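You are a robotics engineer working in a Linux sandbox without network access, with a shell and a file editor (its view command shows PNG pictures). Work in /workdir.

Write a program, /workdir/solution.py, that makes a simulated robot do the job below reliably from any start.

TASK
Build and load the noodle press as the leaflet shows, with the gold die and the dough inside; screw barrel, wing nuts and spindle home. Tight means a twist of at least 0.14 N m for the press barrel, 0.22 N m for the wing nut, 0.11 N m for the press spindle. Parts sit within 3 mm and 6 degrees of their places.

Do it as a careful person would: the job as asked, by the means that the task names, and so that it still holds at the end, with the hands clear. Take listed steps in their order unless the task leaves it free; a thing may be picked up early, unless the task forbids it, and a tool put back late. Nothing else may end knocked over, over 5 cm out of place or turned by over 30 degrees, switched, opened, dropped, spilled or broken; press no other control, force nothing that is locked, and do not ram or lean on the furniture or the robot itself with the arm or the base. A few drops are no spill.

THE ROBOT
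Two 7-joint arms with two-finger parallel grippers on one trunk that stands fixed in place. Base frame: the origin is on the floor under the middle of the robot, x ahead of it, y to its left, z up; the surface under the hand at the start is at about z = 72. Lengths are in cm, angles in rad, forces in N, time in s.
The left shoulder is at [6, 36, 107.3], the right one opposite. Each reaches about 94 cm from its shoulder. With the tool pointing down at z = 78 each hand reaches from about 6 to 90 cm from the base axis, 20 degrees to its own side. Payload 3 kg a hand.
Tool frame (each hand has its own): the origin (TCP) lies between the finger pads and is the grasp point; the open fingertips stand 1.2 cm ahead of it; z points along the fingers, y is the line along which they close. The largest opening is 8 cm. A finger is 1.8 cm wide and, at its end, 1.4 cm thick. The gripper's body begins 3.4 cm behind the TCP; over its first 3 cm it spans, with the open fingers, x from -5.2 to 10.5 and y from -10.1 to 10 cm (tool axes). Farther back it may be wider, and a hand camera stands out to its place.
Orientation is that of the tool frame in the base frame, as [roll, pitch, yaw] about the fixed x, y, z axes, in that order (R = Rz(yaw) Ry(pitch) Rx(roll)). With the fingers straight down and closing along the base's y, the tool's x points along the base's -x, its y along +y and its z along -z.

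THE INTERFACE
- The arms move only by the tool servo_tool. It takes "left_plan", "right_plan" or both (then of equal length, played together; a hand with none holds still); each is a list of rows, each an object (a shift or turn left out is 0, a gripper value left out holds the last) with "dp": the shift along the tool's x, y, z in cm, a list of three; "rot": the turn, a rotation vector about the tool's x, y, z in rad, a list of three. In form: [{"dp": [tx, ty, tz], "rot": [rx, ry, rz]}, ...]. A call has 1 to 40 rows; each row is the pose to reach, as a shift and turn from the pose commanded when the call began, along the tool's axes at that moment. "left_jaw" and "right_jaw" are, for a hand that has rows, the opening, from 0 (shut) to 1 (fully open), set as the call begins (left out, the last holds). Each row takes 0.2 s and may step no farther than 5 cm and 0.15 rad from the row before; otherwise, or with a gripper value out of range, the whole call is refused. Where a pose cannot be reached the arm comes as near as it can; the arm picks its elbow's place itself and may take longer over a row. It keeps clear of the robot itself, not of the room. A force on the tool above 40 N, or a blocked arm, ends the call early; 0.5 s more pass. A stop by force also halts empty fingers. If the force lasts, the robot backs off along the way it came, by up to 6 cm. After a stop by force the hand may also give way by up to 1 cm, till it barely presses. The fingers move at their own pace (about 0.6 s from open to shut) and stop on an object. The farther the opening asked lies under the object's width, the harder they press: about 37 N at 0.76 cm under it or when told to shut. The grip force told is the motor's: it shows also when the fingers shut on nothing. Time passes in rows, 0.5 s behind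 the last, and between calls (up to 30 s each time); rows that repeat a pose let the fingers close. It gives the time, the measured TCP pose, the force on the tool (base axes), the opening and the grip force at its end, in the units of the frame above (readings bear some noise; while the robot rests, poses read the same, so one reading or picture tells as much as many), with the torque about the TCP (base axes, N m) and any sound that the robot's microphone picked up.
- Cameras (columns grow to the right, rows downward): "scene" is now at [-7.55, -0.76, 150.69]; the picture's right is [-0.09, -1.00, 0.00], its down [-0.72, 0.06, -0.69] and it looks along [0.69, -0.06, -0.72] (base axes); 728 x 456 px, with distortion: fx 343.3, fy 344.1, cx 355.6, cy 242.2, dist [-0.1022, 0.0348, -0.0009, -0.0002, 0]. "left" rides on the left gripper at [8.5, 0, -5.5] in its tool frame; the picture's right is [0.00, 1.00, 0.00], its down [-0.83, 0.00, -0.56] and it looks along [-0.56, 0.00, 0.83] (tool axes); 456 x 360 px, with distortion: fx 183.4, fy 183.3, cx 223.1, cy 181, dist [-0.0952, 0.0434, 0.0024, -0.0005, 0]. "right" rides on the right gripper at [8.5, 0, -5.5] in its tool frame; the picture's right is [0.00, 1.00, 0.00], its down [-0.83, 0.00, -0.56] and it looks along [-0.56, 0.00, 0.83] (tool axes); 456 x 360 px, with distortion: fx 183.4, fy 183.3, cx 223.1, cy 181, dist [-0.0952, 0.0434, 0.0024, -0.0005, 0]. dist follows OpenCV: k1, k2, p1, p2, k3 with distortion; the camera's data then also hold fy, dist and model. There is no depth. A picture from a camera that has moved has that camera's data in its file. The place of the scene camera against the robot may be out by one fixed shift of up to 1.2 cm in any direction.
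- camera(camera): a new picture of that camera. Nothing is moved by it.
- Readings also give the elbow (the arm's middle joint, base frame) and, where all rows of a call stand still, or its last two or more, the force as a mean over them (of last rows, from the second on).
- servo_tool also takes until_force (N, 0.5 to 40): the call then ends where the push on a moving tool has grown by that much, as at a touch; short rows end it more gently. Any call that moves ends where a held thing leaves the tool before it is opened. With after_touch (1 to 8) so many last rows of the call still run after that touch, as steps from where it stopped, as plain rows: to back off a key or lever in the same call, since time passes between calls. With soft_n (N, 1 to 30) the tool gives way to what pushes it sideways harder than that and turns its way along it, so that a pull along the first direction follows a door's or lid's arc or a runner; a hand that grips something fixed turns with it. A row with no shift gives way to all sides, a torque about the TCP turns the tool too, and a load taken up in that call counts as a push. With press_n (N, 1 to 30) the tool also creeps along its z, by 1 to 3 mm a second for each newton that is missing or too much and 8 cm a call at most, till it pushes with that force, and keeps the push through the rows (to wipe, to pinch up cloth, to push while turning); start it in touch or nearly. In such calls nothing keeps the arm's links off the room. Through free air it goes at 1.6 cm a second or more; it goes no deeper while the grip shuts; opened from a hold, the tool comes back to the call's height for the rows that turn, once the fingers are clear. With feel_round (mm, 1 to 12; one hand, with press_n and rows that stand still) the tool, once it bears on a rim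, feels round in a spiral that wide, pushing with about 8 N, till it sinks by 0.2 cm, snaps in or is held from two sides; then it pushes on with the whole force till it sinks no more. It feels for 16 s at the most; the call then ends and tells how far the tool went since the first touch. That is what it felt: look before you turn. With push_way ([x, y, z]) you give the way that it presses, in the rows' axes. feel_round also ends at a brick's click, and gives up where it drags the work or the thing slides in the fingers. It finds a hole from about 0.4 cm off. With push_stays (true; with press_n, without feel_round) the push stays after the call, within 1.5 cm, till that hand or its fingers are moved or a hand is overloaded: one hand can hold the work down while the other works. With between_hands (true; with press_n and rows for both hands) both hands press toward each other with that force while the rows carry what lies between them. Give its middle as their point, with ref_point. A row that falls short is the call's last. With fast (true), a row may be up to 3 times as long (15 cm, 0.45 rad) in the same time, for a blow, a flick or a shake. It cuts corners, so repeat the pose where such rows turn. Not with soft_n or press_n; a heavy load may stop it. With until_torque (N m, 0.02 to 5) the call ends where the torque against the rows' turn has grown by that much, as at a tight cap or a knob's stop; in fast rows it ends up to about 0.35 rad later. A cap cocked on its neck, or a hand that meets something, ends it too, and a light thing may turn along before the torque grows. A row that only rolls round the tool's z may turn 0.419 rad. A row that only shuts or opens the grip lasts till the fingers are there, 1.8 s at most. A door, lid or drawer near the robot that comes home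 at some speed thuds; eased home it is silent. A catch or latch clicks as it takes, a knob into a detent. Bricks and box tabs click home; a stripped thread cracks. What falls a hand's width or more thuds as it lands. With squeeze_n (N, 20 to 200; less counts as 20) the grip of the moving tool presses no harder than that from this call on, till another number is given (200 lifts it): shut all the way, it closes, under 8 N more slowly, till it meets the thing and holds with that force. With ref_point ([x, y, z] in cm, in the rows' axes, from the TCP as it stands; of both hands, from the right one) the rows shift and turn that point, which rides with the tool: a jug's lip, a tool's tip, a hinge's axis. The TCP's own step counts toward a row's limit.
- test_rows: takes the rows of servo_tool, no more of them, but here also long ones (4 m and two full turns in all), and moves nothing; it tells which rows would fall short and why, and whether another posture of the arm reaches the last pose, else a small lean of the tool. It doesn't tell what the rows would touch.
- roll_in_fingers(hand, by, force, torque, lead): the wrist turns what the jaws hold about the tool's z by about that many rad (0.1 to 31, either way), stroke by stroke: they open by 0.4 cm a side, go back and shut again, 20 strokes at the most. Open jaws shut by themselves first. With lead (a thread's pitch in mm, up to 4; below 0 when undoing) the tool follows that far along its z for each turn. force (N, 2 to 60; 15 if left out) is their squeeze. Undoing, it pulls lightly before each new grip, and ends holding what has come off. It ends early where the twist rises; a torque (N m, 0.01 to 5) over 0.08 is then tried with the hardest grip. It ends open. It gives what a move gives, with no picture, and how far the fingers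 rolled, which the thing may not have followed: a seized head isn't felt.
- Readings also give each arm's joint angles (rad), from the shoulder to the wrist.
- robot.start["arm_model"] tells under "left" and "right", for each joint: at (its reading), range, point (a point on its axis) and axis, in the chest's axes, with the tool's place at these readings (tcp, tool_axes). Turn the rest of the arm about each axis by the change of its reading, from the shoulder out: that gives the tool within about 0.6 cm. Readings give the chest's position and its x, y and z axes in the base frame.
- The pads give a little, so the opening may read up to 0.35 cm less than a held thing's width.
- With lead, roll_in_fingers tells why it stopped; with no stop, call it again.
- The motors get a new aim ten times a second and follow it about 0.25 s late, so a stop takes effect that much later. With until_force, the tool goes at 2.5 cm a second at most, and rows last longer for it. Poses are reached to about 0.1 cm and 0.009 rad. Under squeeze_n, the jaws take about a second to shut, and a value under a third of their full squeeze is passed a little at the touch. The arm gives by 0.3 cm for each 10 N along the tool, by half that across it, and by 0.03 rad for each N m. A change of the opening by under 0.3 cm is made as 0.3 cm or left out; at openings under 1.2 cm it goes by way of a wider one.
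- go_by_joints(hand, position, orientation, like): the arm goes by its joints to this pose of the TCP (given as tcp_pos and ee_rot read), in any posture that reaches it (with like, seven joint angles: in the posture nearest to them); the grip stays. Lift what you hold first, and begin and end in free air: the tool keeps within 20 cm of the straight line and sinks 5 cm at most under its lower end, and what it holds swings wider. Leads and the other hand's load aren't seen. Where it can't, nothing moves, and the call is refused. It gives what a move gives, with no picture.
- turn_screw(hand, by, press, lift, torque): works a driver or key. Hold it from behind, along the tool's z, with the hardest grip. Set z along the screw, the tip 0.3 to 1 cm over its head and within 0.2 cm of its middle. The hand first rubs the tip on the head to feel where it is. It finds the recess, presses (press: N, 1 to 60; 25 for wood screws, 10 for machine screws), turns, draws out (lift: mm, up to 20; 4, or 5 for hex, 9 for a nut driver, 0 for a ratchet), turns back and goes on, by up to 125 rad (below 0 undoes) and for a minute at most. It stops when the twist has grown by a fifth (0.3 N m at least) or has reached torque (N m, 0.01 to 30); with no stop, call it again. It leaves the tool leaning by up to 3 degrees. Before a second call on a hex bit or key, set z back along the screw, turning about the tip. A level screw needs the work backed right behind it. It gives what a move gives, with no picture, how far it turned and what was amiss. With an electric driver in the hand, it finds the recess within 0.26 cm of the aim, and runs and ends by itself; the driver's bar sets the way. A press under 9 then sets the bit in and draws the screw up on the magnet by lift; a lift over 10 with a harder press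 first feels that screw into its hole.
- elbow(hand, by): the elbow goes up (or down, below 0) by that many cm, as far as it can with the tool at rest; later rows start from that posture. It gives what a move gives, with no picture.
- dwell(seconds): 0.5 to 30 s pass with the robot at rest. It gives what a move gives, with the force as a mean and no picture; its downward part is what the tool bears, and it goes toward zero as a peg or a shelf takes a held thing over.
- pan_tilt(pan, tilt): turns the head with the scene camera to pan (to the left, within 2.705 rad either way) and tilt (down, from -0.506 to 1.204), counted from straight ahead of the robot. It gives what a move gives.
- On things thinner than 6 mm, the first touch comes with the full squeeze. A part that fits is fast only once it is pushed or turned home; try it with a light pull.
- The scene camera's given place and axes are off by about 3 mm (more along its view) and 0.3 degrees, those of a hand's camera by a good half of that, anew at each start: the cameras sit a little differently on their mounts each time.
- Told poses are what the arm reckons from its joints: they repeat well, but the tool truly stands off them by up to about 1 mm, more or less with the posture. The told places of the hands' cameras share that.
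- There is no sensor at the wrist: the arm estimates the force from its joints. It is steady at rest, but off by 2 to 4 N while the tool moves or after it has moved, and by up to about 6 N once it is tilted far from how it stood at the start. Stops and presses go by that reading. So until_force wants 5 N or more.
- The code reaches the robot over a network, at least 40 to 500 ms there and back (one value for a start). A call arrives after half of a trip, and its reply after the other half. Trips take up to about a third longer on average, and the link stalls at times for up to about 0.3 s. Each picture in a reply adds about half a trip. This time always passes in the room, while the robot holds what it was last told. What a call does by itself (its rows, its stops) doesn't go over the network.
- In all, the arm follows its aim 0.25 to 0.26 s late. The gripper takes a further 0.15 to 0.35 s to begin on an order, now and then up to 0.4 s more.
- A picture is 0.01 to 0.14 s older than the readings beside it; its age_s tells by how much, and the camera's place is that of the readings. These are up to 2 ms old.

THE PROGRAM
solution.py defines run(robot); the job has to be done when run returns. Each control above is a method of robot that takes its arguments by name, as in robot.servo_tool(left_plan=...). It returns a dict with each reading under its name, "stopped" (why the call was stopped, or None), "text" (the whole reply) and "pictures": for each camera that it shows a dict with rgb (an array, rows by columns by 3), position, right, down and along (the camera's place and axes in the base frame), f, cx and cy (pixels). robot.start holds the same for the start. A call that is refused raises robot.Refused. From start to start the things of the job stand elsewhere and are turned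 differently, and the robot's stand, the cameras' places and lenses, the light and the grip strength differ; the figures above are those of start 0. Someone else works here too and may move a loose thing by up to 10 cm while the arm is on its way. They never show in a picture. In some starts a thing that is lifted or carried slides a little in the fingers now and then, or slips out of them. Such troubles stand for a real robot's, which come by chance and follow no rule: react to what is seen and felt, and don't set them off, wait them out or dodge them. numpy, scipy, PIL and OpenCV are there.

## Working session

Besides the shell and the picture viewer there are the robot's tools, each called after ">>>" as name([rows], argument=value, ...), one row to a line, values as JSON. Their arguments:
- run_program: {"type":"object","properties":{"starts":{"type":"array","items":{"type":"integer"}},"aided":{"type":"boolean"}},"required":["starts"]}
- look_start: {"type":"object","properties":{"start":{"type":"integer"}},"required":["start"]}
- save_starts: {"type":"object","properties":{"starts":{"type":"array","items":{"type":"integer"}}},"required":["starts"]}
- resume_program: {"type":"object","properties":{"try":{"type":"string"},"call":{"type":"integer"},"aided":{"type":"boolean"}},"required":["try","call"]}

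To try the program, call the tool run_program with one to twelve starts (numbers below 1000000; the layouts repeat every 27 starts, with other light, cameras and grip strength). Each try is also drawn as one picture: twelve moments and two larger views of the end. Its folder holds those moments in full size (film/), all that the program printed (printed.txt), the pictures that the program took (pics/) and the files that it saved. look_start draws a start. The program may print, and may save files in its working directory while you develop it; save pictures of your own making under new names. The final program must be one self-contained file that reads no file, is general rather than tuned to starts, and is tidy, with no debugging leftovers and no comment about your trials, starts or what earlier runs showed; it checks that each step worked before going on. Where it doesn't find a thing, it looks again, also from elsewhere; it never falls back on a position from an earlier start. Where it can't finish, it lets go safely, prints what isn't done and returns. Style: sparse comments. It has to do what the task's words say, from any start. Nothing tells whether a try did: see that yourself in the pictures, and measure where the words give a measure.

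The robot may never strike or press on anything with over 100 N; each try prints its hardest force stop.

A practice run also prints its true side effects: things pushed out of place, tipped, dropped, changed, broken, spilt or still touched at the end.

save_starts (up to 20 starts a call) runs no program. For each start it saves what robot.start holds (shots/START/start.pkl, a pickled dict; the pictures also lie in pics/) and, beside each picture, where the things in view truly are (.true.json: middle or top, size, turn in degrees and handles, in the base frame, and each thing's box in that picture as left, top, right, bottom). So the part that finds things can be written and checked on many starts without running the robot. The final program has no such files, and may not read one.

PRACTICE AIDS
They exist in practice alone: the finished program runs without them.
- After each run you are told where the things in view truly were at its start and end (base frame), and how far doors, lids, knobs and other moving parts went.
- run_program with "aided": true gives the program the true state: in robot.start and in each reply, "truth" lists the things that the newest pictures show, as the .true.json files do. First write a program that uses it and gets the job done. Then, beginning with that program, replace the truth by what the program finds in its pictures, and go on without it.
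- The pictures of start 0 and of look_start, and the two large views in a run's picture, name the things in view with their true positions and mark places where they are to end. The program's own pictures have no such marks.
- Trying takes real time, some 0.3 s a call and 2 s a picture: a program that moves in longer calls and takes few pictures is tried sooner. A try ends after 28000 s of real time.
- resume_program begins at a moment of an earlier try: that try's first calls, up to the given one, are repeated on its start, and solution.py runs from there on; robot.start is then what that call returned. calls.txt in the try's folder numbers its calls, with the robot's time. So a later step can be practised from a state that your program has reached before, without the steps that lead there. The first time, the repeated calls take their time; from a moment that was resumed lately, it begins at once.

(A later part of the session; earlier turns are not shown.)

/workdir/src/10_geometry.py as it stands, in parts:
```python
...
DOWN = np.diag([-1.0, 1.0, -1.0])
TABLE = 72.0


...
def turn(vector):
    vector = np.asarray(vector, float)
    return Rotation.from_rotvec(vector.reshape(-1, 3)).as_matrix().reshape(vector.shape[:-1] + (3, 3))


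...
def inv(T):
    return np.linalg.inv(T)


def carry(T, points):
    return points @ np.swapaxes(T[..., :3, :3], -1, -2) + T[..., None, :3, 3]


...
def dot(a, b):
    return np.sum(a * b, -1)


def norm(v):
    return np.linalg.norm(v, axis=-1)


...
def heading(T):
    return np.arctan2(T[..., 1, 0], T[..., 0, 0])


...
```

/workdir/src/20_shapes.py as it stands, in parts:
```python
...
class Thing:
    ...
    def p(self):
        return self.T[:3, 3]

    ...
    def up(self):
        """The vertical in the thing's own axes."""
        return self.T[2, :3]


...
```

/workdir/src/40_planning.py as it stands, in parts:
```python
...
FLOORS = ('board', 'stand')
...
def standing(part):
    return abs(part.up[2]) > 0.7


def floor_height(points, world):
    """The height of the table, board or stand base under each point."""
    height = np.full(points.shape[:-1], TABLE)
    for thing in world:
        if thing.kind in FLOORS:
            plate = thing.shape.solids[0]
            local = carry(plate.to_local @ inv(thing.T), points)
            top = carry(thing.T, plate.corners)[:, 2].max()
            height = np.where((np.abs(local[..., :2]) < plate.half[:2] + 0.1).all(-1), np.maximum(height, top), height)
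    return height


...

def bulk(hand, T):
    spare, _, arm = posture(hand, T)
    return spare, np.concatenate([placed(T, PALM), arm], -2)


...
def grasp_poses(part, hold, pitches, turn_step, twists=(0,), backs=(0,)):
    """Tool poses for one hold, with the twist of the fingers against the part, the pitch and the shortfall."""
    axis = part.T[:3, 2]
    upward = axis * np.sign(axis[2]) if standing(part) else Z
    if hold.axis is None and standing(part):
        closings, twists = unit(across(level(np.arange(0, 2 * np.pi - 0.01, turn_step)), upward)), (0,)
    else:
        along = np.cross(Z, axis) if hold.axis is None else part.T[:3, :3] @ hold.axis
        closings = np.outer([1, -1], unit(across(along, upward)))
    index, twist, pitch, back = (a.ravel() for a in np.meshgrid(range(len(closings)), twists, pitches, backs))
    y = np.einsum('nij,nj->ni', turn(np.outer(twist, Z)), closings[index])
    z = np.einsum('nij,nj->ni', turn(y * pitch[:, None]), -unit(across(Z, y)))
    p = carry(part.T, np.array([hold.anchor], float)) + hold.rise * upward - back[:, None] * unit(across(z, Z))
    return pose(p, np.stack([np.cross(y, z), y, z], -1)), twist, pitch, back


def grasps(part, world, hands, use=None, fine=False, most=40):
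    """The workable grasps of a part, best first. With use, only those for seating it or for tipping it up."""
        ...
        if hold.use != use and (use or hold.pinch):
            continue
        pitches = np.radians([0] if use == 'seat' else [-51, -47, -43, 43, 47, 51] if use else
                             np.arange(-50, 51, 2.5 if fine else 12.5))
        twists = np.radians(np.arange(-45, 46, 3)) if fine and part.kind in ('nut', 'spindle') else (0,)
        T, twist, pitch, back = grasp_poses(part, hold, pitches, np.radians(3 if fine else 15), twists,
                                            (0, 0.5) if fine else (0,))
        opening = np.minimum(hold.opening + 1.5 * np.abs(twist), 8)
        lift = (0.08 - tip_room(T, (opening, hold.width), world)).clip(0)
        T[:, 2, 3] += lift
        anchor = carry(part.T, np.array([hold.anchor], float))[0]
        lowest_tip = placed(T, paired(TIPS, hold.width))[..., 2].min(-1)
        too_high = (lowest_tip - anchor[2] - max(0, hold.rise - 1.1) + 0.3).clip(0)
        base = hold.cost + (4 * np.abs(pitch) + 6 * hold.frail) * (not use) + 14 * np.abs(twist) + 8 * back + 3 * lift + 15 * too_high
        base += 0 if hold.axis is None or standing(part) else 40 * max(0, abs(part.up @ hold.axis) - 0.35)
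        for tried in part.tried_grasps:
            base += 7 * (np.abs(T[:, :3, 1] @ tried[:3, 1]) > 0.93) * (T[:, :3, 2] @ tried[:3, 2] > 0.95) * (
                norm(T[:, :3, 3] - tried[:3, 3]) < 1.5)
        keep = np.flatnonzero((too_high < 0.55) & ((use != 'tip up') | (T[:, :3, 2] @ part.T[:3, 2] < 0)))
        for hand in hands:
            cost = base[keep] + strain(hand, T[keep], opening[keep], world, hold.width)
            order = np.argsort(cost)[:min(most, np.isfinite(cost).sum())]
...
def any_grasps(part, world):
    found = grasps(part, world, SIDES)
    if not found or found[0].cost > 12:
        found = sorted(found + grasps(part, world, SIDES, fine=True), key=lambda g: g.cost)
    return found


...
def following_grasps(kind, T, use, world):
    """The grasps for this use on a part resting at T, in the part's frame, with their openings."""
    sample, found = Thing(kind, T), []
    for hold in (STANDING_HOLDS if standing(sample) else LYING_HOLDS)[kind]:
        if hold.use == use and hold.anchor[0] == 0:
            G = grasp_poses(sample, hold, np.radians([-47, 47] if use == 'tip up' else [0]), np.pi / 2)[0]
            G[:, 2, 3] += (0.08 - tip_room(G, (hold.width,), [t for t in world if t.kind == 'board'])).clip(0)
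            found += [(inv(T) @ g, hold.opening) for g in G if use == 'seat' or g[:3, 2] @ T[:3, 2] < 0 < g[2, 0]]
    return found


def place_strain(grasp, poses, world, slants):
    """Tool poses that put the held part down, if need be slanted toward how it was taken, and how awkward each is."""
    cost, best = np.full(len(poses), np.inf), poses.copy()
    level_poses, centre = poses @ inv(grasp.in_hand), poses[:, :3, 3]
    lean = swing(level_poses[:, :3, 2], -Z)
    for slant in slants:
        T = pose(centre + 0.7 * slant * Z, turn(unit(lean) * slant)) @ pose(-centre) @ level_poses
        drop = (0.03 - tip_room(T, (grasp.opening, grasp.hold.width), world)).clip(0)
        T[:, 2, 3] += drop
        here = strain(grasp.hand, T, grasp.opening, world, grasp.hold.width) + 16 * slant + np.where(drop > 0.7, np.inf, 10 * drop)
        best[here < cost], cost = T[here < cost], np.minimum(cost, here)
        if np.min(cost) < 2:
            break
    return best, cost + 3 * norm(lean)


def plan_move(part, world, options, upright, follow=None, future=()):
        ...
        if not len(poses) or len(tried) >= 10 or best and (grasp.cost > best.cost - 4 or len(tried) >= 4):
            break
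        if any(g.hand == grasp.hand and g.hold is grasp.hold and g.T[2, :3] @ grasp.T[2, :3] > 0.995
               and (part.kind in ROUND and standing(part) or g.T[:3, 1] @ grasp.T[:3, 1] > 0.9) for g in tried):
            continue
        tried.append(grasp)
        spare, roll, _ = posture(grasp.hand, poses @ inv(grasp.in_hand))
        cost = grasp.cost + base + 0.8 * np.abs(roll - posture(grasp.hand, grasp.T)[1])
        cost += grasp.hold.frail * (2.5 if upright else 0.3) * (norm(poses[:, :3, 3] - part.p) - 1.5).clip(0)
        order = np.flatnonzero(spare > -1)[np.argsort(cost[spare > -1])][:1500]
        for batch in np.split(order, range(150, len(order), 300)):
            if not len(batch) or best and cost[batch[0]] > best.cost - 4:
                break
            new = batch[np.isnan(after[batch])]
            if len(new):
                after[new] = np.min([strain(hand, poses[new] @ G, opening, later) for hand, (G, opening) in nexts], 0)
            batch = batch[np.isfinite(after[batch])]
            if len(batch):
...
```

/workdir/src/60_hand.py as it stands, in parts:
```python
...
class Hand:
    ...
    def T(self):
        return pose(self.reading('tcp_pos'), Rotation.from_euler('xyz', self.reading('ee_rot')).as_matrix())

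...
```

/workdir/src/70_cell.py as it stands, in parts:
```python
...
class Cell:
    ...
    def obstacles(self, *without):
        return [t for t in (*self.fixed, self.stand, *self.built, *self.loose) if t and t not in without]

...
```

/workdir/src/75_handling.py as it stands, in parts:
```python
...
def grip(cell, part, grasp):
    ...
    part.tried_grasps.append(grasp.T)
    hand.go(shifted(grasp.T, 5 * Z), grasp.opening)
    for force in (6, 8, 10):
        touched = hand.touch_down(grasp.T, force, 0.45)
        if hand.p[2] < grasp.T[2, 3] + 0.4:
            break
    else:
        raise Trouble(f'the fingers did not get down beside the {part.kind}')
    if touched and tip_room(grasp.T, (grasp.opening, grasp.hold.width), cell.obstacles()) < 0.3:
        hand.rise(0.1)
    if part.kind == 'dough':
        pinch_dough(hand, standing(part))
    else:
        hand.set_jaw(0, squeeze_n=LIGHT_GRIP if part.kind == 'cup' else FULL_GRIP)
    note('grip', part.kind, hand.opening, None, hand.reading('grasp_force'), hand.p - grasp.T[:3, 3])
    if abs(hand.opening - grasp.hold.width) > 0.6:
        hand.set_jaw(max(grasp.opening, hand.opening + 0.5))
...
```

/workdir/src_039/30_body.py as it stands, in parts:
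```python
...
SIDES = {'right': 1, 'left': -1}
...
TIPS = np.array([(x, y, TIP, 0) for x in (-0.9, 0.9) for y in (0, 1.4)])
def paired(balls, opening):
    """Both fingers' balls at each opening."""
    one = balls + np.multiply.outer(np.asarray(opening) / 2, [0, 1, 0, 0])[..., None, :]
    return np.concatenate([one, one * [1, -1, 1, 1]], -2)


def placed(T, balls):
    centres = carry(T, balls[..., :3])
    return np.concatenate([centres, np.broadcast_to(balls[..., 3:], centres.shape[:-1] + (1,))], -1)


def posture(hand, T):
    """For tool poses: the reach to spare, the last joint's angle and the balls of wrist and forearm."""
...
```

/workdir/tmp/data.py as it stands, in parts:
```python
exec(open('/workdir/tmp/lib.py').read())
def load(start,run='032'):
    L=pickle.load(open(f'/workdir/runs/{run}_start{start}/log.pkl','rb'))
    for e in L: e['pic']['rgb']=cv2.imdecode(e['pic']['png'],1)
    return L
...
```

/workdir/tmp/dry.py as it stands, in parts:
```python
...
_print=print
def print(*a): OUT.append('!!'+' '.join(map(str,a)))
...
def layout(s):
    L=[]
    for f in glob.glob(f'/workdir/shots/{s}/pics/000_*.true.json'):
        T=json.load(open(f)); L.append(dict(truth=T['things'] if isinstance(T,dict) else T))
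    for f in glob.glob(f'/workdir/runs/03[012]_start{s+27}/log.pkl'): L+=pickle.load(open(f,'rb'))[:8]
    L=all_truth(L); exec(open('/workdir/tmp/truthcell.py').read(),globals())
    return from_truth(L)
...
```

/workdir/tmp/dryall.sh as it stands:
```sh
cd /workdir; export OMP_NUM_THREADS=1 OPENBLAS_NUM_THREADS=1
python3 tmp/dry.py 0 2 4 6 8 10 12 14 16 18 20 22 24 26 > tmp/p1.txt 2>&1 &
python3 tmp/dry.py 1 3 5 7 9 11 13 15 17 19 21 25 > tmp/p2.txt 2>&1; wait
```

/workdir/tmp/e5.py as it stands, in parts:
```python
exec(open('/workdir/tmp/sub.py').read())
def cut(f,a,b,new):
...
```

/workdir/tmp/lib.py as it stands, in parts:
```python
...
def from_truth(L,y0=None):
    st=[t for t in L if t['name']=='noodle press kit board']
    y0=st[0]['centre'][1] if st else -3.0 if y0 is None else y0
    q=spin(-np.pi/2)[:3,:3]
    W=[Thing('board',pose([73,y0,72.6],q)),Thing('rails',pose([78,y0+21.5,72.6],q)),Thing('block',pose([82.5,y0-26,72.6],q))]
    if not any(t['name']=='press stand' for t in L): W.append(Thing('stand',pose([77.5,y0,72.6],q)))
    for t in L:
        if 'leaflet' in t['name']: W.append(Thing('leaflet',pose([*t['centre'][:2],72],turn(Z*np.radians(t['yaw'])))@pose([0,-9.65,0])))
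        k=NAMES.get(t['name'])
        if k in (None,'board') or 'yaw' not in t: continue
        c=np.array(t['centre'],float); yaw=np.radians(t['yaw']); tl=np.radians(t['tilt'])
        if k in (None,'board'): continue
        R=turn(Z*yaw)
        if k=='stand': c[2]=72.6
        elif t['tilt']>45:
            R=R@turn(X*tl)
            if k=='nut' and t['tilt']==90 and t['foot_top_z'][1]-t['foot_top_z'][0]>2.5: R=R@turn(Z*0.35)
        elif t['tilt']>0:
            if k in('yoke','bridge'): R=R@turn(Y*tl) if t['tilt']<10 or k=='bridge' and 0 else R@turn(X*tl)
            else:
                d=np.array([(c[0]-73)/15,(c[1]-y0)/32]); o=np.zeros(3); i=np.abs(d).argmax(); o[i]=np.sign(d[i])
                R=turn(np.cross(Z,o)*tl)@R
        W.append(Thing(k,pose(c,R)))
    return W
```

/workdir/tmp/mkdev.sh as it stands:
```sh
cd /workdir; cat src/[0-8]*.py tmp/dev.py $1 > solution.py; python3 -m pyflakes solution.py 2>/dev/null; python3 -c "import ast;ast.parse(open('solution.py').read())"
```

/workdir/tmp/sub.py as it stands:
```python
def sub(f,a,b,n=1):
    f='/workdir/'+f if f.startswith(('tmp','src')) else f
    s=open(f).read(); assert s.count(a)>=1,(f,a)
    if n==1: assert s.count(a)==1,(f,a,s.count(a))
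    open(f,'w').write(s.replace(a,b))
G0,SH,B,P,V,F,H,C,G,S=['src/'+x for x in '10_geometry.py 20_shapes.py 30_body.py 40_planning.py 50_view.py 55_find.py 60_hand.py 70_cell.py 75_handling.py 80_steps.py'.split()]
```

```bash
cd /workdir && bash tmp/dryall.sh; cat tmp/p1.txt tmp/p2.txt | sed 's/ !!The press is built and loaded.//; s/\[[0-9.]*\]//g' | cut -c1-520
```

```text
0 y0 2 off [-1.3 -2. ] -6deg 760s cpu 8s die(87,12):l10>(64,-8) SHIFT[-2. -2.] cup(61,2):r1 bridge(82,24):l0 die(64,-8):r1 barrel(66,-31):r1>(66,-23) barrel(66,-23):r2  dough(86,-14):r4>(72,-21) dough(72,-21):r0 piston(75,-12):r3>(75,-17) piston(75,-17):r2 yoke(73,24):l0 nut(65,14):r15>(64,15) nut(64,15):l0  nut(56,16):l29>(60,18) nut(60,17):r0  spindle(88,-30):r10>(67,-23) spindle(67,-23):r4>(82,-24) spindle(82,-24):r0 
2 y0 -3 off [-2.2  1.8] -15deg 722s cpu 18s SHIFT[-4.  2.] nut(87,-9):r20>(63,-22) cup(85,-35):r4 bridge(64,15):r4 die(64,14):r1 barrel(74,-32):r2  dough(57,-30):r1>(63,-31) dough(63,-31):r0 piston(57,-16):r2>(62,-13) piston(62,-13):r2 yoke(80,18):l0 nut(63,-1):r5>(63,1) nut(63,1):l18>(63,-0) nut(63,-0):l2  nut(63,-22):r16>(63,-22) nut(63,-22):r0  spindle(91,-16):r15>(82,-29) spindle(82,-29):r0 
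4 y0 -8 off [-1.4  1. ] 5deg 812s cpu 34s SHIFT[-0. -4.] barrel(89,-12):r13>(66,-24) SHIFT[-2.  5.] nut(87,-4):r27>(61,6) cup(71,-41):r2>(64,-34) cup(64,-34):r1 barrel(66,-24):r3>(64,-36) bridge(82,14):l17>(66,-20) bridge(66,-20):r0 die(62,0):r2 barrel(64,-36):r2  dough(73,-32):r0 piston(57,-26):r1>(63,-25) piston(63,-25):r2 yoke(66,5):r2 nut(60,6):r13>(61,6) nut(62,7):r0  nut(60,-16):r7>(65,-23) nut(64,-22):r16>(63,-23) nut(63,-22):r0  spindle(62,-9):r2>(65,-19) spindle(66,-20):r4>(82,-34) spindle(82,-34):r0 
6 y0 -3 off [0. 0.] 0deg 689s cpu 9s cup(67,-18):r1 bridge(82,18):l0 die(69,12):r4 barrel(76,-18):r2  dough(65,-39):r0 piston(75,-30):r2 yoke(64,16):l4>(64,-16) yoke(64,-16):r0 nut(64,6):r3>(63,4) nut(63,4):l14>(63,5) nut(63,4):l0  nut(59,-36):r28>(60,-32) nut(61,-32):r0  spindle(86,-24):r9>(73,-26) spindle(74,-28):r4>(82,-29) spindle(82,-29):r0 
8 y0 2 off [-1.3 -2. ] -6deg 751s cpu 18s nut(70,1):l21>(66,0) SHIFT[-2. -2.] cup(70,-26):r1 bridge(82,24):l0 die(73,22):l1 barrel(61,-25):r2  dough(85,-36):r3 piston(62,-12):r2 DRAG ('left', array([91. , 19.8, 74.3]), array([ 0.6,  0.1, -0.8]), array([91. , 47.1, 74.3]), array([83.1, 46. , 74.3])) [86.8 41.2 72.6] 128 yoke(87,41):l10>(62,12) yoke(62,12):r0 nut(67,1):l3  nut(75,-16):r15>(74,-24) nut(74,-24):r14>(73,-24) nut(74,-24):r0  spindle(85,-15):r13>(72,-23) spindle(74,-24):r4>(82,-24) spindle(82,-24):r0 
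10 y0 -3 off [0. 0.] 0deg 721s cpu 14s cup(61,-29):r1 bridge(82,18):l0 die(68,-0):r3 barrel(90,-33):r6>(71,-20) barrel(71,-20):r2  dough(61,-10):r0 piston(69,-34):r2 yoke(69,17):l3>(63,-15) yoke(63,-15):r0 nut(64,6):r15>(63,8) nut(63,7):l20>(62,8) nut(62,7):l0  nut(59,-36):r17>(62,-32) nut(62,-32):r15>(63,-33) nut(63,-32):r0  spindle(76,-30):r7>(72,-29) spindle(72,-29):r4>(82,-29) spindle(82,-29):r0 
12 y0 -13 off [0. 0.] 0deg 700s cpu 9s nut(68,-15):r10>(64,-36) cup(57,-14):r1>(64,-14) cup(64,-14):r1 bridge(82,8):l16>(64,-18) bridge(64,-16):r0 die(63,-1):r1 barrel(75,-53):r2  dough(60,-28):r0 piston(79,-29):r2 yoke(69,8):r8 nut(59,-6):l16>(60,-6) nut(60,-6):r0  nut(64,-36):r16>(64,-37) nut(64,-36):r0  spindle(85,-50):r5>(73,-39) spindle(74,-39):r4>(82,-39) spindle(82,-39):r0 
14 y0 -3 off [0. 0.] 0deg 717s cpu 9s cup(58,-36):r3>(63,-29) cup(63,-29):r1 bridge(82,18):l0 die(63,7):r1 barrel(71,-25):r2  dough(74,-32):r0 piston(63,-21):r2 yoke(73,18):l3>(62,10) yoke(62,10):r0 nut(67,-0):l9>(63,2) nut(63,1):r15>(63,1) nut(63,1):l0  nut(56,-11):l26>(59,-12) nut(60,-12):r0  spindle(91,-36):r16>(67,-29) spindle(66,-31):r4>(82,-29) spindle(82,-29):r0 
16 y0 -8 off [-0. -2.] 0deg 728s cpu 9s SHIFT[-0. -2.] cup(65,-38):r1 bridge(82,14):l11>(62,-5) bridge(62,-5):r0 die(64,9):r1 barrel(80,-39):r2  dough(68,-16):r0 piston(75,-33):r2 yoke(73,14):l2>(62,2) yoke(62,2):r0 nut(69,7):r24>(66,7) nut(67,7):r0  nut(69,-23):r5>(68,-27) nut(68,-27):r20>(65,-27) nut(66,-27):r0  spindle(89,-43):r9>(67,-33) spindle(67,-33):r4>(82,-34) spindle(82,-34):r0 
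18 y0 -3 off [0. 0.] 0deg 703s cpu 13s cup(68,-30):r1 bridge(82,18):l0 die(64,1):r1 barrel(86,-21):r3>(75,-20) barrel(75,-20):r2  dough(66,-23):r0 piston(87,-36):r3>(72,-25) piston(72,-25):r2 yoke(73,18):l3>(62,9) yoke(62,9):r0 nut(68,9):r17>(66,8) nut(67,9):l0  nut(56,-22):l35>(60,-24) nut(60,-23):r16>(61,-24) nut(62,-23):r0  spindle(76,-34):r4>(82,-29) spindle(82,-29):r0 
20 y0 -3 off [0. 0.] 0deg 739s cpu 19s cup(82,-37):r2>(74,-29) cup(74,-29):r1 bridge(82,18):l0 yoke(63,14):r9>(74,-27) die(64,14):r1 barrel(56,-6):r1>(64,-0) barrel(64,-0):r2  dough(64,-10):r0 piston(89,-23):r8>(64,-15) piston(64,-15):r2 yoke(76,-25):r1 nut(76,12):l18>(63,10) nut(63,10):l13>(63,11) nut(63,10):l0  nut(70,-22):r25>(69,-25) nut(70,-25):r0  spindle(62,-32):r1>(65,-29) spindle(66,-29):r4>(82,-29) spindle(82,-29):r0 
22 y0 2 off [-1.3 -2. ] -6deg 758s cpu 11s nut(69,8):l18>(65,7) SHIFT[-2. -2.] cup(79,-32):r3>(72,-26) cup(72,-26):r1 bridge(82,24):l0 die(63,16):r1 barrel(70,-18):r2  dough(59,-12):r0 piston(61,-28):r2 yoke(64,23):l2 nut(66,8):r3>(63,8) nut(63,8):l15>(63,8) nut(63,8):l0  nut(66,-8):r11>(64,-14) nut(64,-14):r15>(64,-14) nut(64,-14):r0  spindle(88,-26):r5>(73,-24) spindle(74,-24):r4>(82,-24) spindle(82,-24):r0 
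24 y0 -8 off [-1.1 -1.9] 8deg 758s cpu 19s SHIFT[-2. -2.] nut(86,-8):r35>(64,3) cup(65,-39):r1 bridge(82,14):l21>(64,-12) bridge(64,-12):r1 die(70,11):l4>(63,-2) die(63,-2):r1 barrel(73,-26):r2  dough(61,-8):r0 piston(71,-40):r2 yoke(63,11):r0 nut(64,4):r5>(63,1) nut(63,1):r15>(63,1) nut(63,1):r0  nut(62,-16):l15>(63,-17) nut(63,-17):r0  spindle(82,-43):r4>(71,-32) spindle(71,-34):r4>(82,-34) spindle(82,-34):r0 
26 y0 -8 off [-0. -4.] 0deg 780s cpu 13s SHIFT[-0. -4.] dough(88,-11):r8>(64,-14) cup(58,-40):r1 bridge(82,14):l14>(63,-9) bridge(63,-9):r0 die(66,8):r1 barrel(87,-39):r3>(71,-33) barrel(71,-33):r2  dough(64,-14):r0 piston(57,-2):r1>(63,-7) piston(63,-7):r2 yoke(73,14):l3>(62,-12) yoke(62,-12):r0 nut(68,0):l29>(66,1) nut(67,1):r0  nut(59,4):l19>(60,4) nut(60,4):r0  spindle(76,-48):r2>(63,-34) spindle(63,-34):r4>(82,-34) spindle(82,-34):r0 
1 y0 -3 off [-1.  -2.9] 8deg 783s cpu 17s SHIFT[-2. -3.] nut(89,6):l25>(63,2) cup(59,-30):r1 bridge(82,18):l9>(64,-20) bridge(64,-20):r0 die(67,6):r1 barrel(87,-36):r4>(67,-23) barrel(67,-23):r2  dough(56,-14):r0 piston(59,-8):r2 yoke(64,18):l4>(68,9) yoke(68,9):r0 nut(68,-8):r7>(63,-8) nut(63,-7):r18>(63,-9) nut(63,-9):r2  nut(63,1):l14>(63,2) nut(63,1):r0  spindle(72,-33):r1>(66,-29) spindle(66,-29):r4>(82,-29) spindle(82,-29):r0 
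3 y0 -3 off [0. 0.] 0deg 711s cpu 14s cup(68,-26):r1 bridge(82,18):l0 die(65,16):r7 barrel(56,-27):r1>(64,-26) barrel(64,-26):r2  dough(85,-39):r4 piston(61,-36):r2>(63,-29) piston(63,-29):r2 yoke(67,14):r9>(63,6) yoke(63,9):r0 nut(62,-4):r7>(63,4) nut(63,4):l17>(63,5) nut(63,4):l0  nut(68,-11):r17>(65,-20) nut(66,-20):r20>(63,-21) nut(63,-20):r0  spindle(61,-12):r4>(82,-29) spindle(82,-29):r0 
5 y0 -8 off [-0.9 -3.9] 9deg 793s cpu 13s SHIFT[-2. -4.] cup(89,-13):r14>(72,-33) cup(72,-33):r1 bridge(82,14):l17>(64,-17) bridge(64,-17):r0 die(87,14):l8>(64,-18) die(64,-18):r1 barrel(60,-1):r2  dough(61,-11):r0 piston(69,-24):r2 yoke(63,10):r4>(64,-27) yoke(64,-27):r0 nut(67,-0):r18>(65,3) nut(66,2):l15>(64,2) nut(64,2):r0  nut(76,15):l7>(63,8) nut(63,8):r15>(63,8) nut(63,8):r0  spindle(85,-45):r4>(82,-34) spindle(82,-34):r0 
7 y0 -8 off [-0.9 -3.9] 9deg 756s cpu 14s SHIFT[-2. -4.] nut(90,-9):r27>(64,-25) cup(64,-41):r2>(67,-34) cup(67,-34):r1 bridge(82,14):l16>(64,-21) bridge(64,-21):r0 die(63,-4):r1 barrel(85,-24):r6  dough(58,-31):r0 piston(57,-20):r1>(62,-17) piston(62,-17):r2 yoke(65,4):r0 nut(64,-25):r4>(64,-28) nut(64,-28):r17>(63,-29) nut(63,-28):r0  nut(56,8):l30>(60,9) nut(60,8):r0  spindle(76,-37):r1>(63,-33) spindle(63,-33):r5>(82,-34) spindle(82,-34):r0 
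9 y0 -3 off [0. 0.] 0deg 697s cpu 8s cup(60,-10):r1 bridge(83,17):l8 die(69,12):r6 barrel(89,-34):r5>(75,-20) barrel(75,-20):r2  dough(58,-31):r0 piston(68,-14):r2 yoke(65,16):r2 nut(71,18):l6>(63,13) nut(63,13):l18>(62,13) nut(62,13):l0  nut(72,-31):r2>(67,-30) nut(67,-31):r14>(68,-30) nut(68,-31):r0  spindle(80,-38):r1>(72,-28) spindle(72,-28):r4>(82,-29) spindle(82,-29):r0 
11 y0 -3 off [-2.1 -2.7] 16deg 752s cpu 12s SHIFT[-4. -3.] die(87,4):l12>(63,-10) barrel(89,-15):r10>(67,-16) cup(71,-30):r1 bridge(82,18):l0 die(63,-10):r2 barrel(67,-16):r2  dough(58,-23):r0 piston(76,-21):r2 yoke(73,18):l2 nut(69,11):r25>(66,12) nut(67,12):r1  nut(82,-20):r14>(62,-16) nut(62,-16):l14>(63,-16) nut(63,-16):r0  spindle(69,-23):r1>(66,-23) spindle(66,-23):r4>(82,-29) spindle(82,-29):r0 
13 y0 -3 off [0. 0.] 0deg 720s cpu 9s cup(73,-34):r1 DRAG ('left', array([87.2, 16.6, 76.6]), array([ 0.6, -0.3, -0.8]), array([90.1, 42.4, 76.6]), array([82.1, 41.8, 76.6])) [84.6 36.  72.6] 113 bridge(85,36):l0 die(89,15):l13>(62,3) die(62,3):r1 barrel(63,-40):r2  dough(81,-34):r0 piston(66,-15):r2 yoke(66,18):l3>(63,9) yoke(63,9):r0 nut(64,-5):l17>(64,-5) nut(64,-4):l0  nut(76,-24):r5>(74,-28) nut(73,-28):r15>(72,-28) nut(72,-28):r0  spindle(62,-27):r1>(65,-27) spindle(66,-28):r4>(82,-29) spindle(82,-29):r0 
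15 y0 -3 off [-2.2  1.8] -15deg 741s cpu 16s SHIFT[-4.  2.] spindle(88,-9):r14>(64,-18) cup(69,-37):r1>(66,-28) cup(66,-28):r1 bridge(82,18):l0 yoke(66,12):l14>(60,1) die(64,14):r1 barrel(84,-22):r5  dough(72,-20):r0 piston(84,-42):r3 yoke(60,-2):r0 nut(65,6):r4>(63,6) nut(63,6):l17>(62,6) nut(62,6):l0  nut(78,-32):r9>(74,-29) nut(73,-29):r15>(72,-30) nut(72,-29):r0  spindle(64,-16):r4>(82,-29) spindle(82,-29):r0 
17 y0 -8 off [-0. -2.] 0deg 707s cpu 15s SHIFT[-0. -2.] cup(64,-31):r1 bridge(82,14):l15>(66,-1) bridge(66,-1):r0 die(66,3):r1 barrel(69,-40):r2  dough(61,-16):r0 piston(76,-27):r2 yoke(64,11):r2 nut(68,-9):l17>(66,-9) nut(67,-9):r0  nut(77,-32):r5>(70,-31) nut(70,-31):r15>(69,-32) nut(70,-31):r0  spindle(86,-29):r9>(70,-32) spindle(70,-34):r4>(82,-34) spindle(82,-34):r0 
19 y0 -3 off [-2.4 -0.2] -13deg 730s cpu 21s SHIFT[-4. -0.] nut(87,-12):r20>(68,-30) cup(82,-24):r1 bridge(82,18):l0 die(67,-1):r4>(63,1) die(63,1):r1 barrel(80,-39):r2  dough(70,-43):r0 piston(65,-8):r5 yoke(73,18):l0 nut(90,12):l24>(62,13) nut(62,13):l13>(63,13) nut(63,13):l0  nut(68,-31):r16>(68,-31) nut(68,-31):r0  spindle(63,-17):r1>(66,-19) spindle(66,-19):r4>(82,-29) spindle(82,-29):r0 
21 y0 -3 off [-0.8 -3.9] 10deg 833s cpu 47s cup(79,-18):r2>(70,-28) SHIFT[-2. -7.] spindle(87,-7):r13>(64,-0) SHIFT[0. 3.] cup(70,-28):r1 bridge(82,18):l22>(66,-23) bridge(66,-23):r0 die(66,13):r3 barrel(66,-7):r2  dough(67,-14):r0 piston(89,-33):r7>(74,-25) piston(73,-25):r2 yoke(73,18):l11>(66,13) yoke(66,13):r0 nut(64,8):l8>(63,13) nut(63,13):r16>(63,13) nut(63,13):r0  nut(63,-15):r5>(63,-23) nut(63,-23):r16>(63,-24) nut(63,-23):r0  spindle(64,-0):r4>(82,-29) spindle(82,-29):r0 
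25 y0 -3 off [0. 0.] 0deg 741s cpu 13s nut(73,-16):r20>(65,-14) cup(62,-28):r1 bridge(82,18):l0 die(65,16):r6 barrel(72,-28):r2  dough(72,-39):r14>(72,-29) dough(72,-29):r0 piston(88,-36):r4>(72,-29) piston(72,-29):r2 yoke(63,19):l13>(62,-3) yoke(62,-6):r0 nut(64,6):r3>(63,4) nut(63,4):l13>(62,5) nut(62,4):l0  nut(66,-13):r20>(63,-14) nut(63,-13):r0  spindle(82,-16):r2>(69,-21) spindle(70,-19):r4>(82,-29) spindle(82,-29):r0 
```

```bash
cd /workdir && python3 - <<'EOF'
exec(open('/workdir/tmp/sub.py').read())
sub(P,"""        cost += grasp.hold.frail * (2.5 if upright else 0.3) * (norm(poses[:, :3, 3] - part.p) - 1.5).clip(0)
""","""        if grasp.hold.frail:
            cost += (2.5 if upright else 0.3) * (norm(poses[:, :3, 3] - part.p) - 1.5).clip(0) + 3 * max(0, TABLE_EDGE + 5.5 - part.p[0])
""")
sub(G0,"TABLE = 72.0\n","TABLE, TABLE_EDGE = 72.0, 54.0\n")
EOF
cat > tmp/t8.py <<'EOF'
import sys,time
sys.argv,ARGS=sys.argv[:1],sys.argv[1:]
__name__='x'
exec(open('/workdir/tmp/dry.py').read())
np.set_printoptions(precision=2,suppress=True,linewidth=200)
W=layout(13); y=[t for t in W if t.kind=='bridge'][0]; _print(y.T)
for t in W: _print(t.kind,t.p,np.degrees(heading(t.T)).round(),end='; ')
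_s=strain
for name in ('sweep','no'):
    world=[t for t in W if t is not y]
    if name=='no': strain=lambda h,T,o,w,s=None:_s(h,T,o,w)
    G=any_grasps(y,world)+grasps(y,world,SIDES,'seat'); _print(name,len(G))
    for g in G[:4]: _print(g.hand,round(g.cost,1),g.hold,g.T[:3,3],'z',g.T[:3,2],'y',g.T[:3,1],g.opening,posture(g.hand,g.T)[0])
EOF
python3 tmp/t8.py; grep -h '"press bridge"' -A0 shots/13/pics/000_scene.true.json | head -1 | cut -c1-100; python3 -c "
import json;T=json.load(open('/workdir/shots/13/pics/000_scene.true.json'));T=T['things'] if isinstance(T,dict) else T
print([t for t in T if 'bridge' in t['name']])"
```

```text
[[ 1.   -0.03  0.01 80.  ]
 [ 0.03  0.97 -0.24 17.  ]
 [ 0.    0.24  0.97 74.1 ]
 [ 0.    0.    0.    1.  ]]
board [73.  -3.  72.6] -90.0; rails [78.  18.5 72.6] -90.0; block [ 82.5 -29.   72.6] -90.0; bridge [80.  17.  74.1] 2.0; die [89.2 15.  72.8] 144.0; cup [ 73.3 -33.8  74.4] 146.0; dough [ 80.7 -34.1  74.2] -120.0; piston [ 66.3 -15.1  74.1] 157.0; yoke [65.9 17.6 73.9] 94.0; barrel [ 63.  -39.5  74.9] 0.0; nut [64.3 -4.9 73.4] -70.0; nut [ 75.6 -23.7  73.4] -139.0; spindle [ 61.7 -26.8  74.5] -110.0; ribbon die [64.  22.  73.1] -90.0; stand [77.5 -3.  72.6] -90.0; sweep 2
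left 0.0 Hold(axis=array([0., 1., 0.]), anchor=(0, 2.03, 0), rise=0.65, width=1.75, opening=2.5, use='seat', cost=0, pinch=True, frail=False) [79.94 18.81 75.22] z [-0.01  0.24 -0.97] y [-0.03  0.97  0.24] 2.5 2.2628376388573486
left 0.0 Hold(axis=array([0., 1., 0.]), anchor=(0, 2.03, 0), rise=0.65, width=1.75, opening=2.5, use='seat', cost=0, pinch=True, frail=False) [79.94 18.81 75.22] z [-0.01  0.24 -0.97] y [ 0.03 -0.97 -0.24] 2.5 2.2628376388573486
no 16
left 9.8 Hold(axis=array([0., 1., 0.]), anchor=(0, 0, 0), rise=0.6, width=5.8, opening=7.6, use='', cost=0, pinch=False, frail=False) [80.01 16.85 75.15] z [-0.01  0.24 -0.97] y [-0.03  0.97  0.24] 7.6 1.6172653206252932
left 9.8 Hold(axis=array([0., 1., 0.]), anchor=(0, 0, 0), rise=0.6, width=5.8, opening=7.6, use='', cost=0, pinch=False, frail=False) [80.01 16.85 75.15] z [-0.01  0.24 -0.97] y [ 0.03 -0.97 -0.24] 7.6 1.6172653206252932
left 11.9 Hold(axis=array([0., 1., 0.]), anchor=(-4.5, 0, 0), rise=0.6, width=5.8, opening=7.6, use='', cost=4.5, pinch=False, frail=False) [75.51 16.7  75.31] z [ 0.21  0.24 -0.95] y [-0.03  0.97  0.24] 7.6 9.433489482791359
left 11.9 Hold(axis=array([0., 1., 0.]), anchor=(-4.5, 0, 0), rise=0.6, width=5.8, opening=7.6, use='', cost=4.5, pinch=False, frail=False) [75.51 16.7  75.31] z [ 0.21  0.24 -0.95] y [ 0.03 -0.97 -0.24] 7.6 8.778281164814427
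{"time_s": 0.0, "things": [{"name": "press bridge", "centre": [80.0, 17.0, 74.1], "size": [17.6, 5.8
[{'name': 'press bridge', 'centre': [80.0, 17.0, 74.1], 'size': [17.6, 5.8, 1.6], 'yaw': 2.0, 'tilt': 14, 'foot_top_z': [72.6, 75.6], 'box': [247, 221, 269, 255]}]
```

```bash
cd /workdir && python3 - <<'EOF'
exec(open('/workdir/tmp/sub.py').read())
sub('tmp/lib.py',"else R@turn(X*tl)\n","else R@turn(X*tl*(-1 if k=='bridge' else 1))\n")
EOF
OMP_NUM_THREADS=1 python3 tmp/dry.py 13 0 7 14 18 | sed 's/ !!The press is built and loaded.//; s/\[[0-9.]*\]//g' | cut -c1-520
```

```text
13 y0 -3 off [0. 0.] 0deg 720s cpu 10s cup(73,-34):r1 DRAG ('left', array([87.2, 16.6, 76.6]), array([ 0.6, -0.3, -0.8]), array([90.1, 42.4, 76.6]), array([82.1, 41.8, 76.6])) [84.6 36.  72.6] 113 bridge(85,36):l0 die(89,15):l13>(62,3) die(62,3):r1 barrel(63,-40):r2  dough(81,-34):r0 piston(66,-15):r2 yoke(66,18):l3>(63,9) yoke(63,9):r0 nut(64,-5):l17>(64,-5) nut(64,-4):l0  nut(76,-24):r5>(74,-28) nut(73,-28):r15>(72,-28) nut(72,-28):r0  spindle(62,-27):r1>(65,-27) spindle(66,-28):r4>(82,-29) spindle(82,-29):r0 
0 y0 2 off [-1.3 -2. ] -6deg 781s cpu 8s die(87,12):l10>(64,-8) SHIFT[-2. -2.] cup(61,2):r1 bridge(82,24):l0 die(64,-8):r1 barrel(66,-31):r1>(66,-23) barrel(66,-23):r2  dough(86,-14):r4>(72,-21) dough(72,-21):r0 piston(75,-12):r3>(75,-17) piston(75,-17):r2 yoke(73,24):l0 nut(65,14):r15>(64,15) nut(64,15):l0  nut(56,16):r7>(62,16) nut(62,17):r12>(63,16) nut(63,17):r0  spindle(88,-30):r10>(67,-23) spindle(67,-23):r4>(82,-24) spindle(82,-24):r0 
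7 y0 -8 off [-0.9 -3.9] 9deg 769s cpu 11s SHIFT[-2. -4.] nut(90,-9):r27>(64,-25) cup(64,-41):r2>(67,-34) cup(67,-34):r1 bridge(82,14):l16>(64,-21) bridge(64,-21):r0 die(63,-4):r1 barrel(85,-24):r6  dough(58,-31):r0 piston(57,-20):r1>(62,-17) piston(62,-17):r2 yoke(65,4):r0 nut(64,-25):r4>(64,-28) nut(64,-28):r17>(63,-29) nut(63,-28):r0  nut(56,8):r3>(63,8) nut(63,8):r12>(63,8) nut(63,8):r0  spindle(76,-37):r1>(63,-33) spindle(63,-33):r5>(82,-34) spindle(82,-34):r0 
14 y0 -3 off [0. 0.] 0deg 734s cpu 6s cup(58,-36):r3>(63,-29) cup(63,-29):r1 bridge(82,18):l0 die(63,7):r1 barrel(71,-25):r2  dough(74,-32):r0 piston(63,-21):r2 yoke(73,18):l3>(62,10) yoke(62,10):r0 nut(67,-0):l9>(63,2) nut(63,1):r15>(63,1) nut(63,1):l0  nut(56,-11):r8>(63,-25) nut(63,-25):r16>(63,-25) nut(63,-25):r0  spindle(91,-36):r16>(67,-29) spindle(66,-31):r4>(82,-29) spindle(82,-29):r0 
18 y0 -3 off [0. 0.] 0deg 703s cpu 9s cup(68,-30):r1 bridge(82,18):l0 die(64,1):r1 barrel(86,-21):r3>(75,-20) barrel(75,-20):r2  dough(66,-23):r0 piston(87,-36):r3>(72,-25) piston(72,-25):r2 yoke(73,18):l3>(62,9) yoke(62,9):r0 nut(68,9):r17>(66,8) nut(67,9):l0  nut(56,-22):l35>(60,-24) nut(60,-23):r16>(61,-24) nut(62,-23):r0  spindle(76,-34):r4>(82,-29) spindle(82,-29):r0 
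```

```bash
cd /workdir && python3 - <<'EOF'
exec(open('/workdir/tmp/sub.py').read())
def cut(f,a,b,new):
    s=open(f).read(); i=s.index(a); j=s.index(b,i) if b else len(s); open(f,'w').write(s[:i]+new+s[j:])
cut(P,'def floor_height','def bulk','''def floor_height(points, world, kinds=FLOORS):
    """The height of the table, board or stand base under each point."""
    height = np.full(points.shape[:-1], TABLE)
    for thing in (t for t in world if t.kind in kinds):
        for plate in thing.shape.solids[:1 + (thing.kind == 'rails')]:
            local = carry(plate.to_local @ inv(thing.T), points)
            top = carry(thing.T, plate.corners)[:, 2].max()
            height = np.where((np.abs(local[..., :2]) < plate.half[:2] + 0.1).all(-1), np.maximum(height, top), height)
    return height


def tip_room(T, opening, shut, world):
    """How far the fingertips stay above the floor and the rails as they shut."""
    tips = np.concatenate([placed(T, paired(TIPS, o))[..., :3] for o in np.linspace(opening, shut, 3)], -2)
    return (tips[..., 2] - floor_height(tips, world, (*FLOORS, 'rails'))).min(-1)


''')
sub(P,"tip_room(T, (opening, hold.width), world)","tip_room(T, opening, hold.width, world)")
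sub(P,"tip_room(G, (hold.width,), [","tip_room(G, hold.width, hold.width, [")
sub(P,"tip_room(T, (grasp.opening, grasp.hold.width), world)","tip_room(T, grasp.opening, grasp.hold.width, world)")
sub(G,"tip_room(grasp.T, (grasp.opening, grasp.hold.width), cell.obstacles())","tip_room(grasp.T, grasp.opening, grasp.hold.width, cell.obstacles())")
EOF
python3 tmp/t8.py | cut -c1-250 | tail -12; OMP_NUM_THREADS=1 python3 tmp/dry.py 13 9 16| sed 's/ !!The press is built and loaded.//; s/\[[0-9.]*\]//g' | cut -c1-520
```

```text
 [ 0.    0.24  0.97 74.1 ]
 [ 0.    0.    0.    1.  ]]
board [73.  -3.  72.6] -90.0; rails [78.  18.5 72.6] -90.0; block [ 82.5 -29.   72.6] -90.0; bridge [80.  17.  74.1] 2.0; die [89.2 15.  72.8] 144.0; cup [ 73.3 -33.8  74.4] 146.0; dough [ 80.7 -34.1  74.2] -120.0; piston [ 66.3 -15.1  74.1] 157.0; y
left 12.6 Hold(axis=array([0., 1., 0.]), anchor=(0, 0, 0), rise=0.6, width=5.8, opening=7.6, use='', cost=0, pinch=False, frail=False) [80.01 16.85 76.01] z [-0.01  0.24 -0.97] y [-0.03  0.97  0.24] 7.6 1.7503087021784438
left 12.6 Hold(axis=array([0., 1., 0.]), anchor=(0, 0, 0), rise=0.6, width=5.8, opening=7.6, use='', cost=0, pinch=False, frail=False) [80.01 16.85 76.01] z [-0.01  0.24 -0.97] y [ 0.03 -0.97 -0.24] 7.6 1.7503087021784438
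left 12.6 Hold(axis=array([0., 1., 0.]), anchor=(0, 0, 0), rise=0.6, width=5.8, opening=7.6, use='', cost=0, pinch=False, frail=False) [80.01 16.85 76.01] z [-0.01  0.24 -0.97] y [-0.03  0.97  0.24] 7.6 1.7503087021784438
left 12.6 Hold(axis=array([0., 1., 0.]), anchor=(0, 0, 0), rise=0.6, width=5.8, opening=7.6, use='', cost=0, pinch=False, frail=False) [80.01 16.85 76.01] z [-0.01  0.24 -0.97] y [ 0.03 -0.97 -0.24] 7.6 1.7503087021784438
no 30
left 10.6 Hold(axis=array([0., 1., 0.]), anchor=(0, 0, 0), rise=0.6, width=5.8, opening=7.6, use='', cost=0, pinch=False, frail=False) [80.01 16.85 76.01] z [-0.01  0.24 -0.97] y [-0.03  0.97  0.24] 7.6 1.7503087021784438
left 10.6 Hold(axis=array([0., 1., 0.]), anchor=(0, 0, 0), rise=0.6, width=5.8, opening=7.6, use='', cost=0, pinch=False, frail=False) [80.01 16.85 76.01] z [-0.01  0.24 -0.97] y [ 0.03 -0.97 -0.24] 7.6 1.7503087021784438
left 12.9 Hold(axis=array([0., 1., 0.]), anchor=(-2.5, 0, 0), rise=0.6, width=5.8, opening=7.6, use='', cost=2.5, pinch=False, frail=False) [77.51 16.77 76.29] z [ 0.6   0.21 -0.77] y [ 0.03 -0.97 -0.24] 7.6 5.015636468672664
left 13.0 Hold(axis=array([0., 1., 0.]), anchor=(0, 0, 0), rise=0.6, width=5.8, opening=7.6, use='', cost=0, pinch=False, frail=False) [80.01 16.85 76.25] z [ 0.76  0.18 -0.62] y [ 0.03 -0.97 -0.24] 7.6 2.855269281928658
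13 y0 -3 off [0. 0.] 0deg 734s cpu 10s cup(73,-34):r1 bridge(80,17):l24>(65,-0) bridge(64,-0):r0 die(89,15):l13>(62,3) die(62,3):r1 barrel(63,-40):r2  dough(81,-34):r0 piston(66,-15):r2 yoke(66,18):l3>(63,9) yoke(63,9):r0 nut(64,-5):l17>(64,-5) nut(64,-4):l0  nut(76,-24):r5>(74,-28) nut(74,-28):r15>(72,-28) nut(72,-28):r0  spindle(62,-27):r1>(65,-27) spindle(66,-28):r4>(82,-29) spindle(82,-29):r0 
9 y0 -3 off [0. 0.] 0deg 697s cpu 7s cup(60,-10):r1 bridge(83,17):l8 die(69,12):r6 barrel(89,-34):r5>(75,-20) barrel(75,-20):r2  dough(58,-31):r0 piston(68,-14):r2 yoke(65,16):r2 nut(71,18):l6>(63,13) nut(63,13):l18>(62,13) nut(62,13):l0  nut(72,-31):r2>(67,-30) nut(67,-31):r14>(68,-30) nut(68,-31):r0  spindle(80,-38):r1>(72,-28) spindle(72,-28):r4>(82,-29) spindle(82,-29):r0 
16 y0 -8 off [-0. -2.] 0deg 728s cpu 10s SHIFT[-0. -2.] cup(65,-38):r1 bridge(82,14):l11>(62,-5) bridge(62,-5):r0 die(64,9):r1 barrel(80,-39):r2  dough(68,-16):r0 piston(75,-33):r2 yoke(73,14):l2>(62,2) yoke(62,2):r0 nut(69,7):r24>(66,7) nut(67,7):r0  nut(69,-23):r5>(68,-27) nut(68,-27):r20>(65,-27) nut(66,-27):r0  spindle(89,-43):r9>(67,-33) spindle(67,-33):r4>(82,-34) spindle(82,-34):r0 
```

```bash
cd /workdir && grep -n "turn(X\*tl" tmp/truthcell.py; python3 - <<'EOF'
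exec(open('/workdir/tmp/sub.py').read())
sub('tmp/truthcell.py',"else R@turn(X*tl)\n","else R@turn(X*tl*(-1 if k=='bridge' else 1))\n")
sub(P,'''        lowest_tip = placed(T, paired(TIPS, hold.width))[..., 2].min(-1)
        too_high = (lowest_tip - anchor[2] - max(0, hold.rise - 1.1) + 0.3).clip(0)
''','''        lowest_tip = dot(placed(T, paired(TIPS, hold.width))[..., :3] - anchor, topside(part)).min(-1)
        too_high = (lowest_tip - max(0, hold.rise - 1.1) + 0.3).clip(0)
''')
sub(P,'''    axis = part.T[:3, 2]
    upward = axis * np.sign(axis[2]) if standing(part) else Z
''','''    axis, upward = part.T[:3, 2], topside(part)
''')
sub(P,'''def floor_height''','''def topside(part):
    return part.T[:3, 2] * np.sign(part.up[2]) if standing(part) else Z


def floor_height''')
EOF
python3 tmp/t8.py | cut -c1-250 | tail -12; OMP_NUM_THREADS=1 python3 tmp/dry.py 13 9 | sed 's/ !!The press is built and loaded.//; s/\[[0-9.]*\]//g' | cut -c1-520
```

```text
16:            R=R@turn(X*tl)
19:            if k in('yoke','bridge'): R=R@turn(Y*tl) if t['tilt']<10 or k=='bridge' and 0 else R@turn(X*tl)
 [ 0.   -0.24  0.97 74.1 ]
 [ 0.    0.    0.    1.  ]]
board [73.  -3.  72.6] -90.0; rails [78.  18.5 72.6] -90.0; block [ 82.5 -29.   72.6] -90.0; bridge [80.  17.  74.1] 2.0; die [89.2 15.  72.8] 144.0; cup [ 73.3 -33.8  74.4] 146.0; dough [ 80.7 -34.1  74.2] -120.0; piston [ 66.3 -15.1  74.1] 157.0; y
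left 6.2 Hold(axis=array([0., 1., 0.]), anchor=(0, 0, 0), rise=0.6, width=5.8, opening=7.6, use='', cost=0, pinch=False, frail=False) [79.99 17.15 75.15] z [ 0.01 -0.24 -0.97] y [-0.03  0.97 -0.24] 7.6 4.280493432100641
left 6.2 Hold(axis=array([0., 1., 0.]), anchor=(0, 0, 0), rise=0.6, width=5.8, opening=7.6, use='', cost=0, pinch=False, frail=False) [79.99 17.15 75.15] z [ 0.01 -0.24 -0.97] y [ 0.03 -0.97  0.24] 7.6 4.118916209204917
left 6.6 Hold(axis=array([0., 1., 0.]), anchor=(0, 0, 0), rise=0.6, width=5.8, opening=7.6, use='', cost=0, pinch=False, frail=False) [79.99 17.15 75.31] z [ 0.22 -0.23 -0.95] y [ 0.03 -0.97  0.24] 7.6 4.192080067696047
left 6.6 Hold(axis=array([0., 1., 0.]), anchor=(0, 0, 0), rise=0.6, width=5.8, opening=7.6, use='', cost=0, pinch=False, frail=False) [79.99 17.15 75.31] z [ 0.22 -0.23 -0.95] y [-0.03  0.97 -0.24] 7.6 7.764279553176905
no 43
left 6.2 Hold(axis=array([0., 1., 0.]), anchor=(0, 0, 0), rise=0.6, width=5.8, opening=7.6, use='', cost=0, pinch=False, frail=False) [79.99 17.15 75.15] z [ 0.01 -0.24 -0.97] y [-0.03  0.97 -0.24] 7.6 4.280493432100641
left 6.2 Hold(axis=array([0., 1., 0.]), anchor=(0, 0, 0), rise=0.6, width=5.8, opening=7.6, use='', cost=0, pinch=False, frail=False) [79.99 17.15 75.15] z [ 0.01 -0.24 -0.97] y [ 0.03 -0.97  0.24] 7.6 4.118916209204917
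left 6.6 Hold(axis=array([0., 1., 0.]), anchor=(0, 0, 0), rise=0.6, width=5.8, opening=7.6, use='', cost=0, pinch=False, frail=False) [79.99 17.15 75.31] z [ 0.22 -0.23 -0.95] y [ 0.03 -0.97  0.24] 7.6 4.192080067696047
left 6.6 Hold(axis=array([0., 1., 0.]), anchor=(0, 0, 0), rise=0.6, width=5.8, opening=7.6, use='', cost=0, pinch=False, frail=False) [79.99 17.15 75.31] z [ 0.22 -0.23 -0.95] y [-0.03  0.97 -0.24] 7.6 7.764279553176905
13 y0 -3 off [0. 0.] 0deg 732s cpu 7s cup(73,-34):r1 bridge(80,17):l17>(64,-0) bridge(64,-0):r0 die(89,15):l13>(62,3) die(62,3):r1 barrel(63,-40):r2  dough(81,-34):r0 piston(66,-15):r2 yoke(66,18):l3>(63,9) yoke(63,9):r0 nut(64,-5):l17>(64,-5) nut(64,-4):l0  nut(76,-24):r5>(74,-28) nut(74,-28):r15>(72,-28) nut(72,-28):r0  spindle(62,-27):r1>(65,-27) spindle(66,-28):r4>(82,-29) spindle(82,-29):r0 
9 y0 -3 off [0. 0.] 0deg 693s cpu 5s cup(60,-10):r1 bridge(83,17):l8 die(69,12):r6 barrel(89,-34):r5>(75,-20) barrel(75,-20):r2  dough(58,-31):r0 piston(68,-14):r2 yoke(65,16):r2 nut(71,18):l6>(63,13) nut(63,13):l18>(62,13) nut(62,13):l0  nut(72,-31):r2>(67,-30) nut(67,-31):r14>(67,-31) nut(67,-31):r0  spindle(80,-38):r1>(72,-28) spindle(72,-28):r4>(82,-29) spindle(82,-29):r0 
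```

```bash
cd /workdir && bash tmp/mkdev.sh
```

```text
(no output)
```

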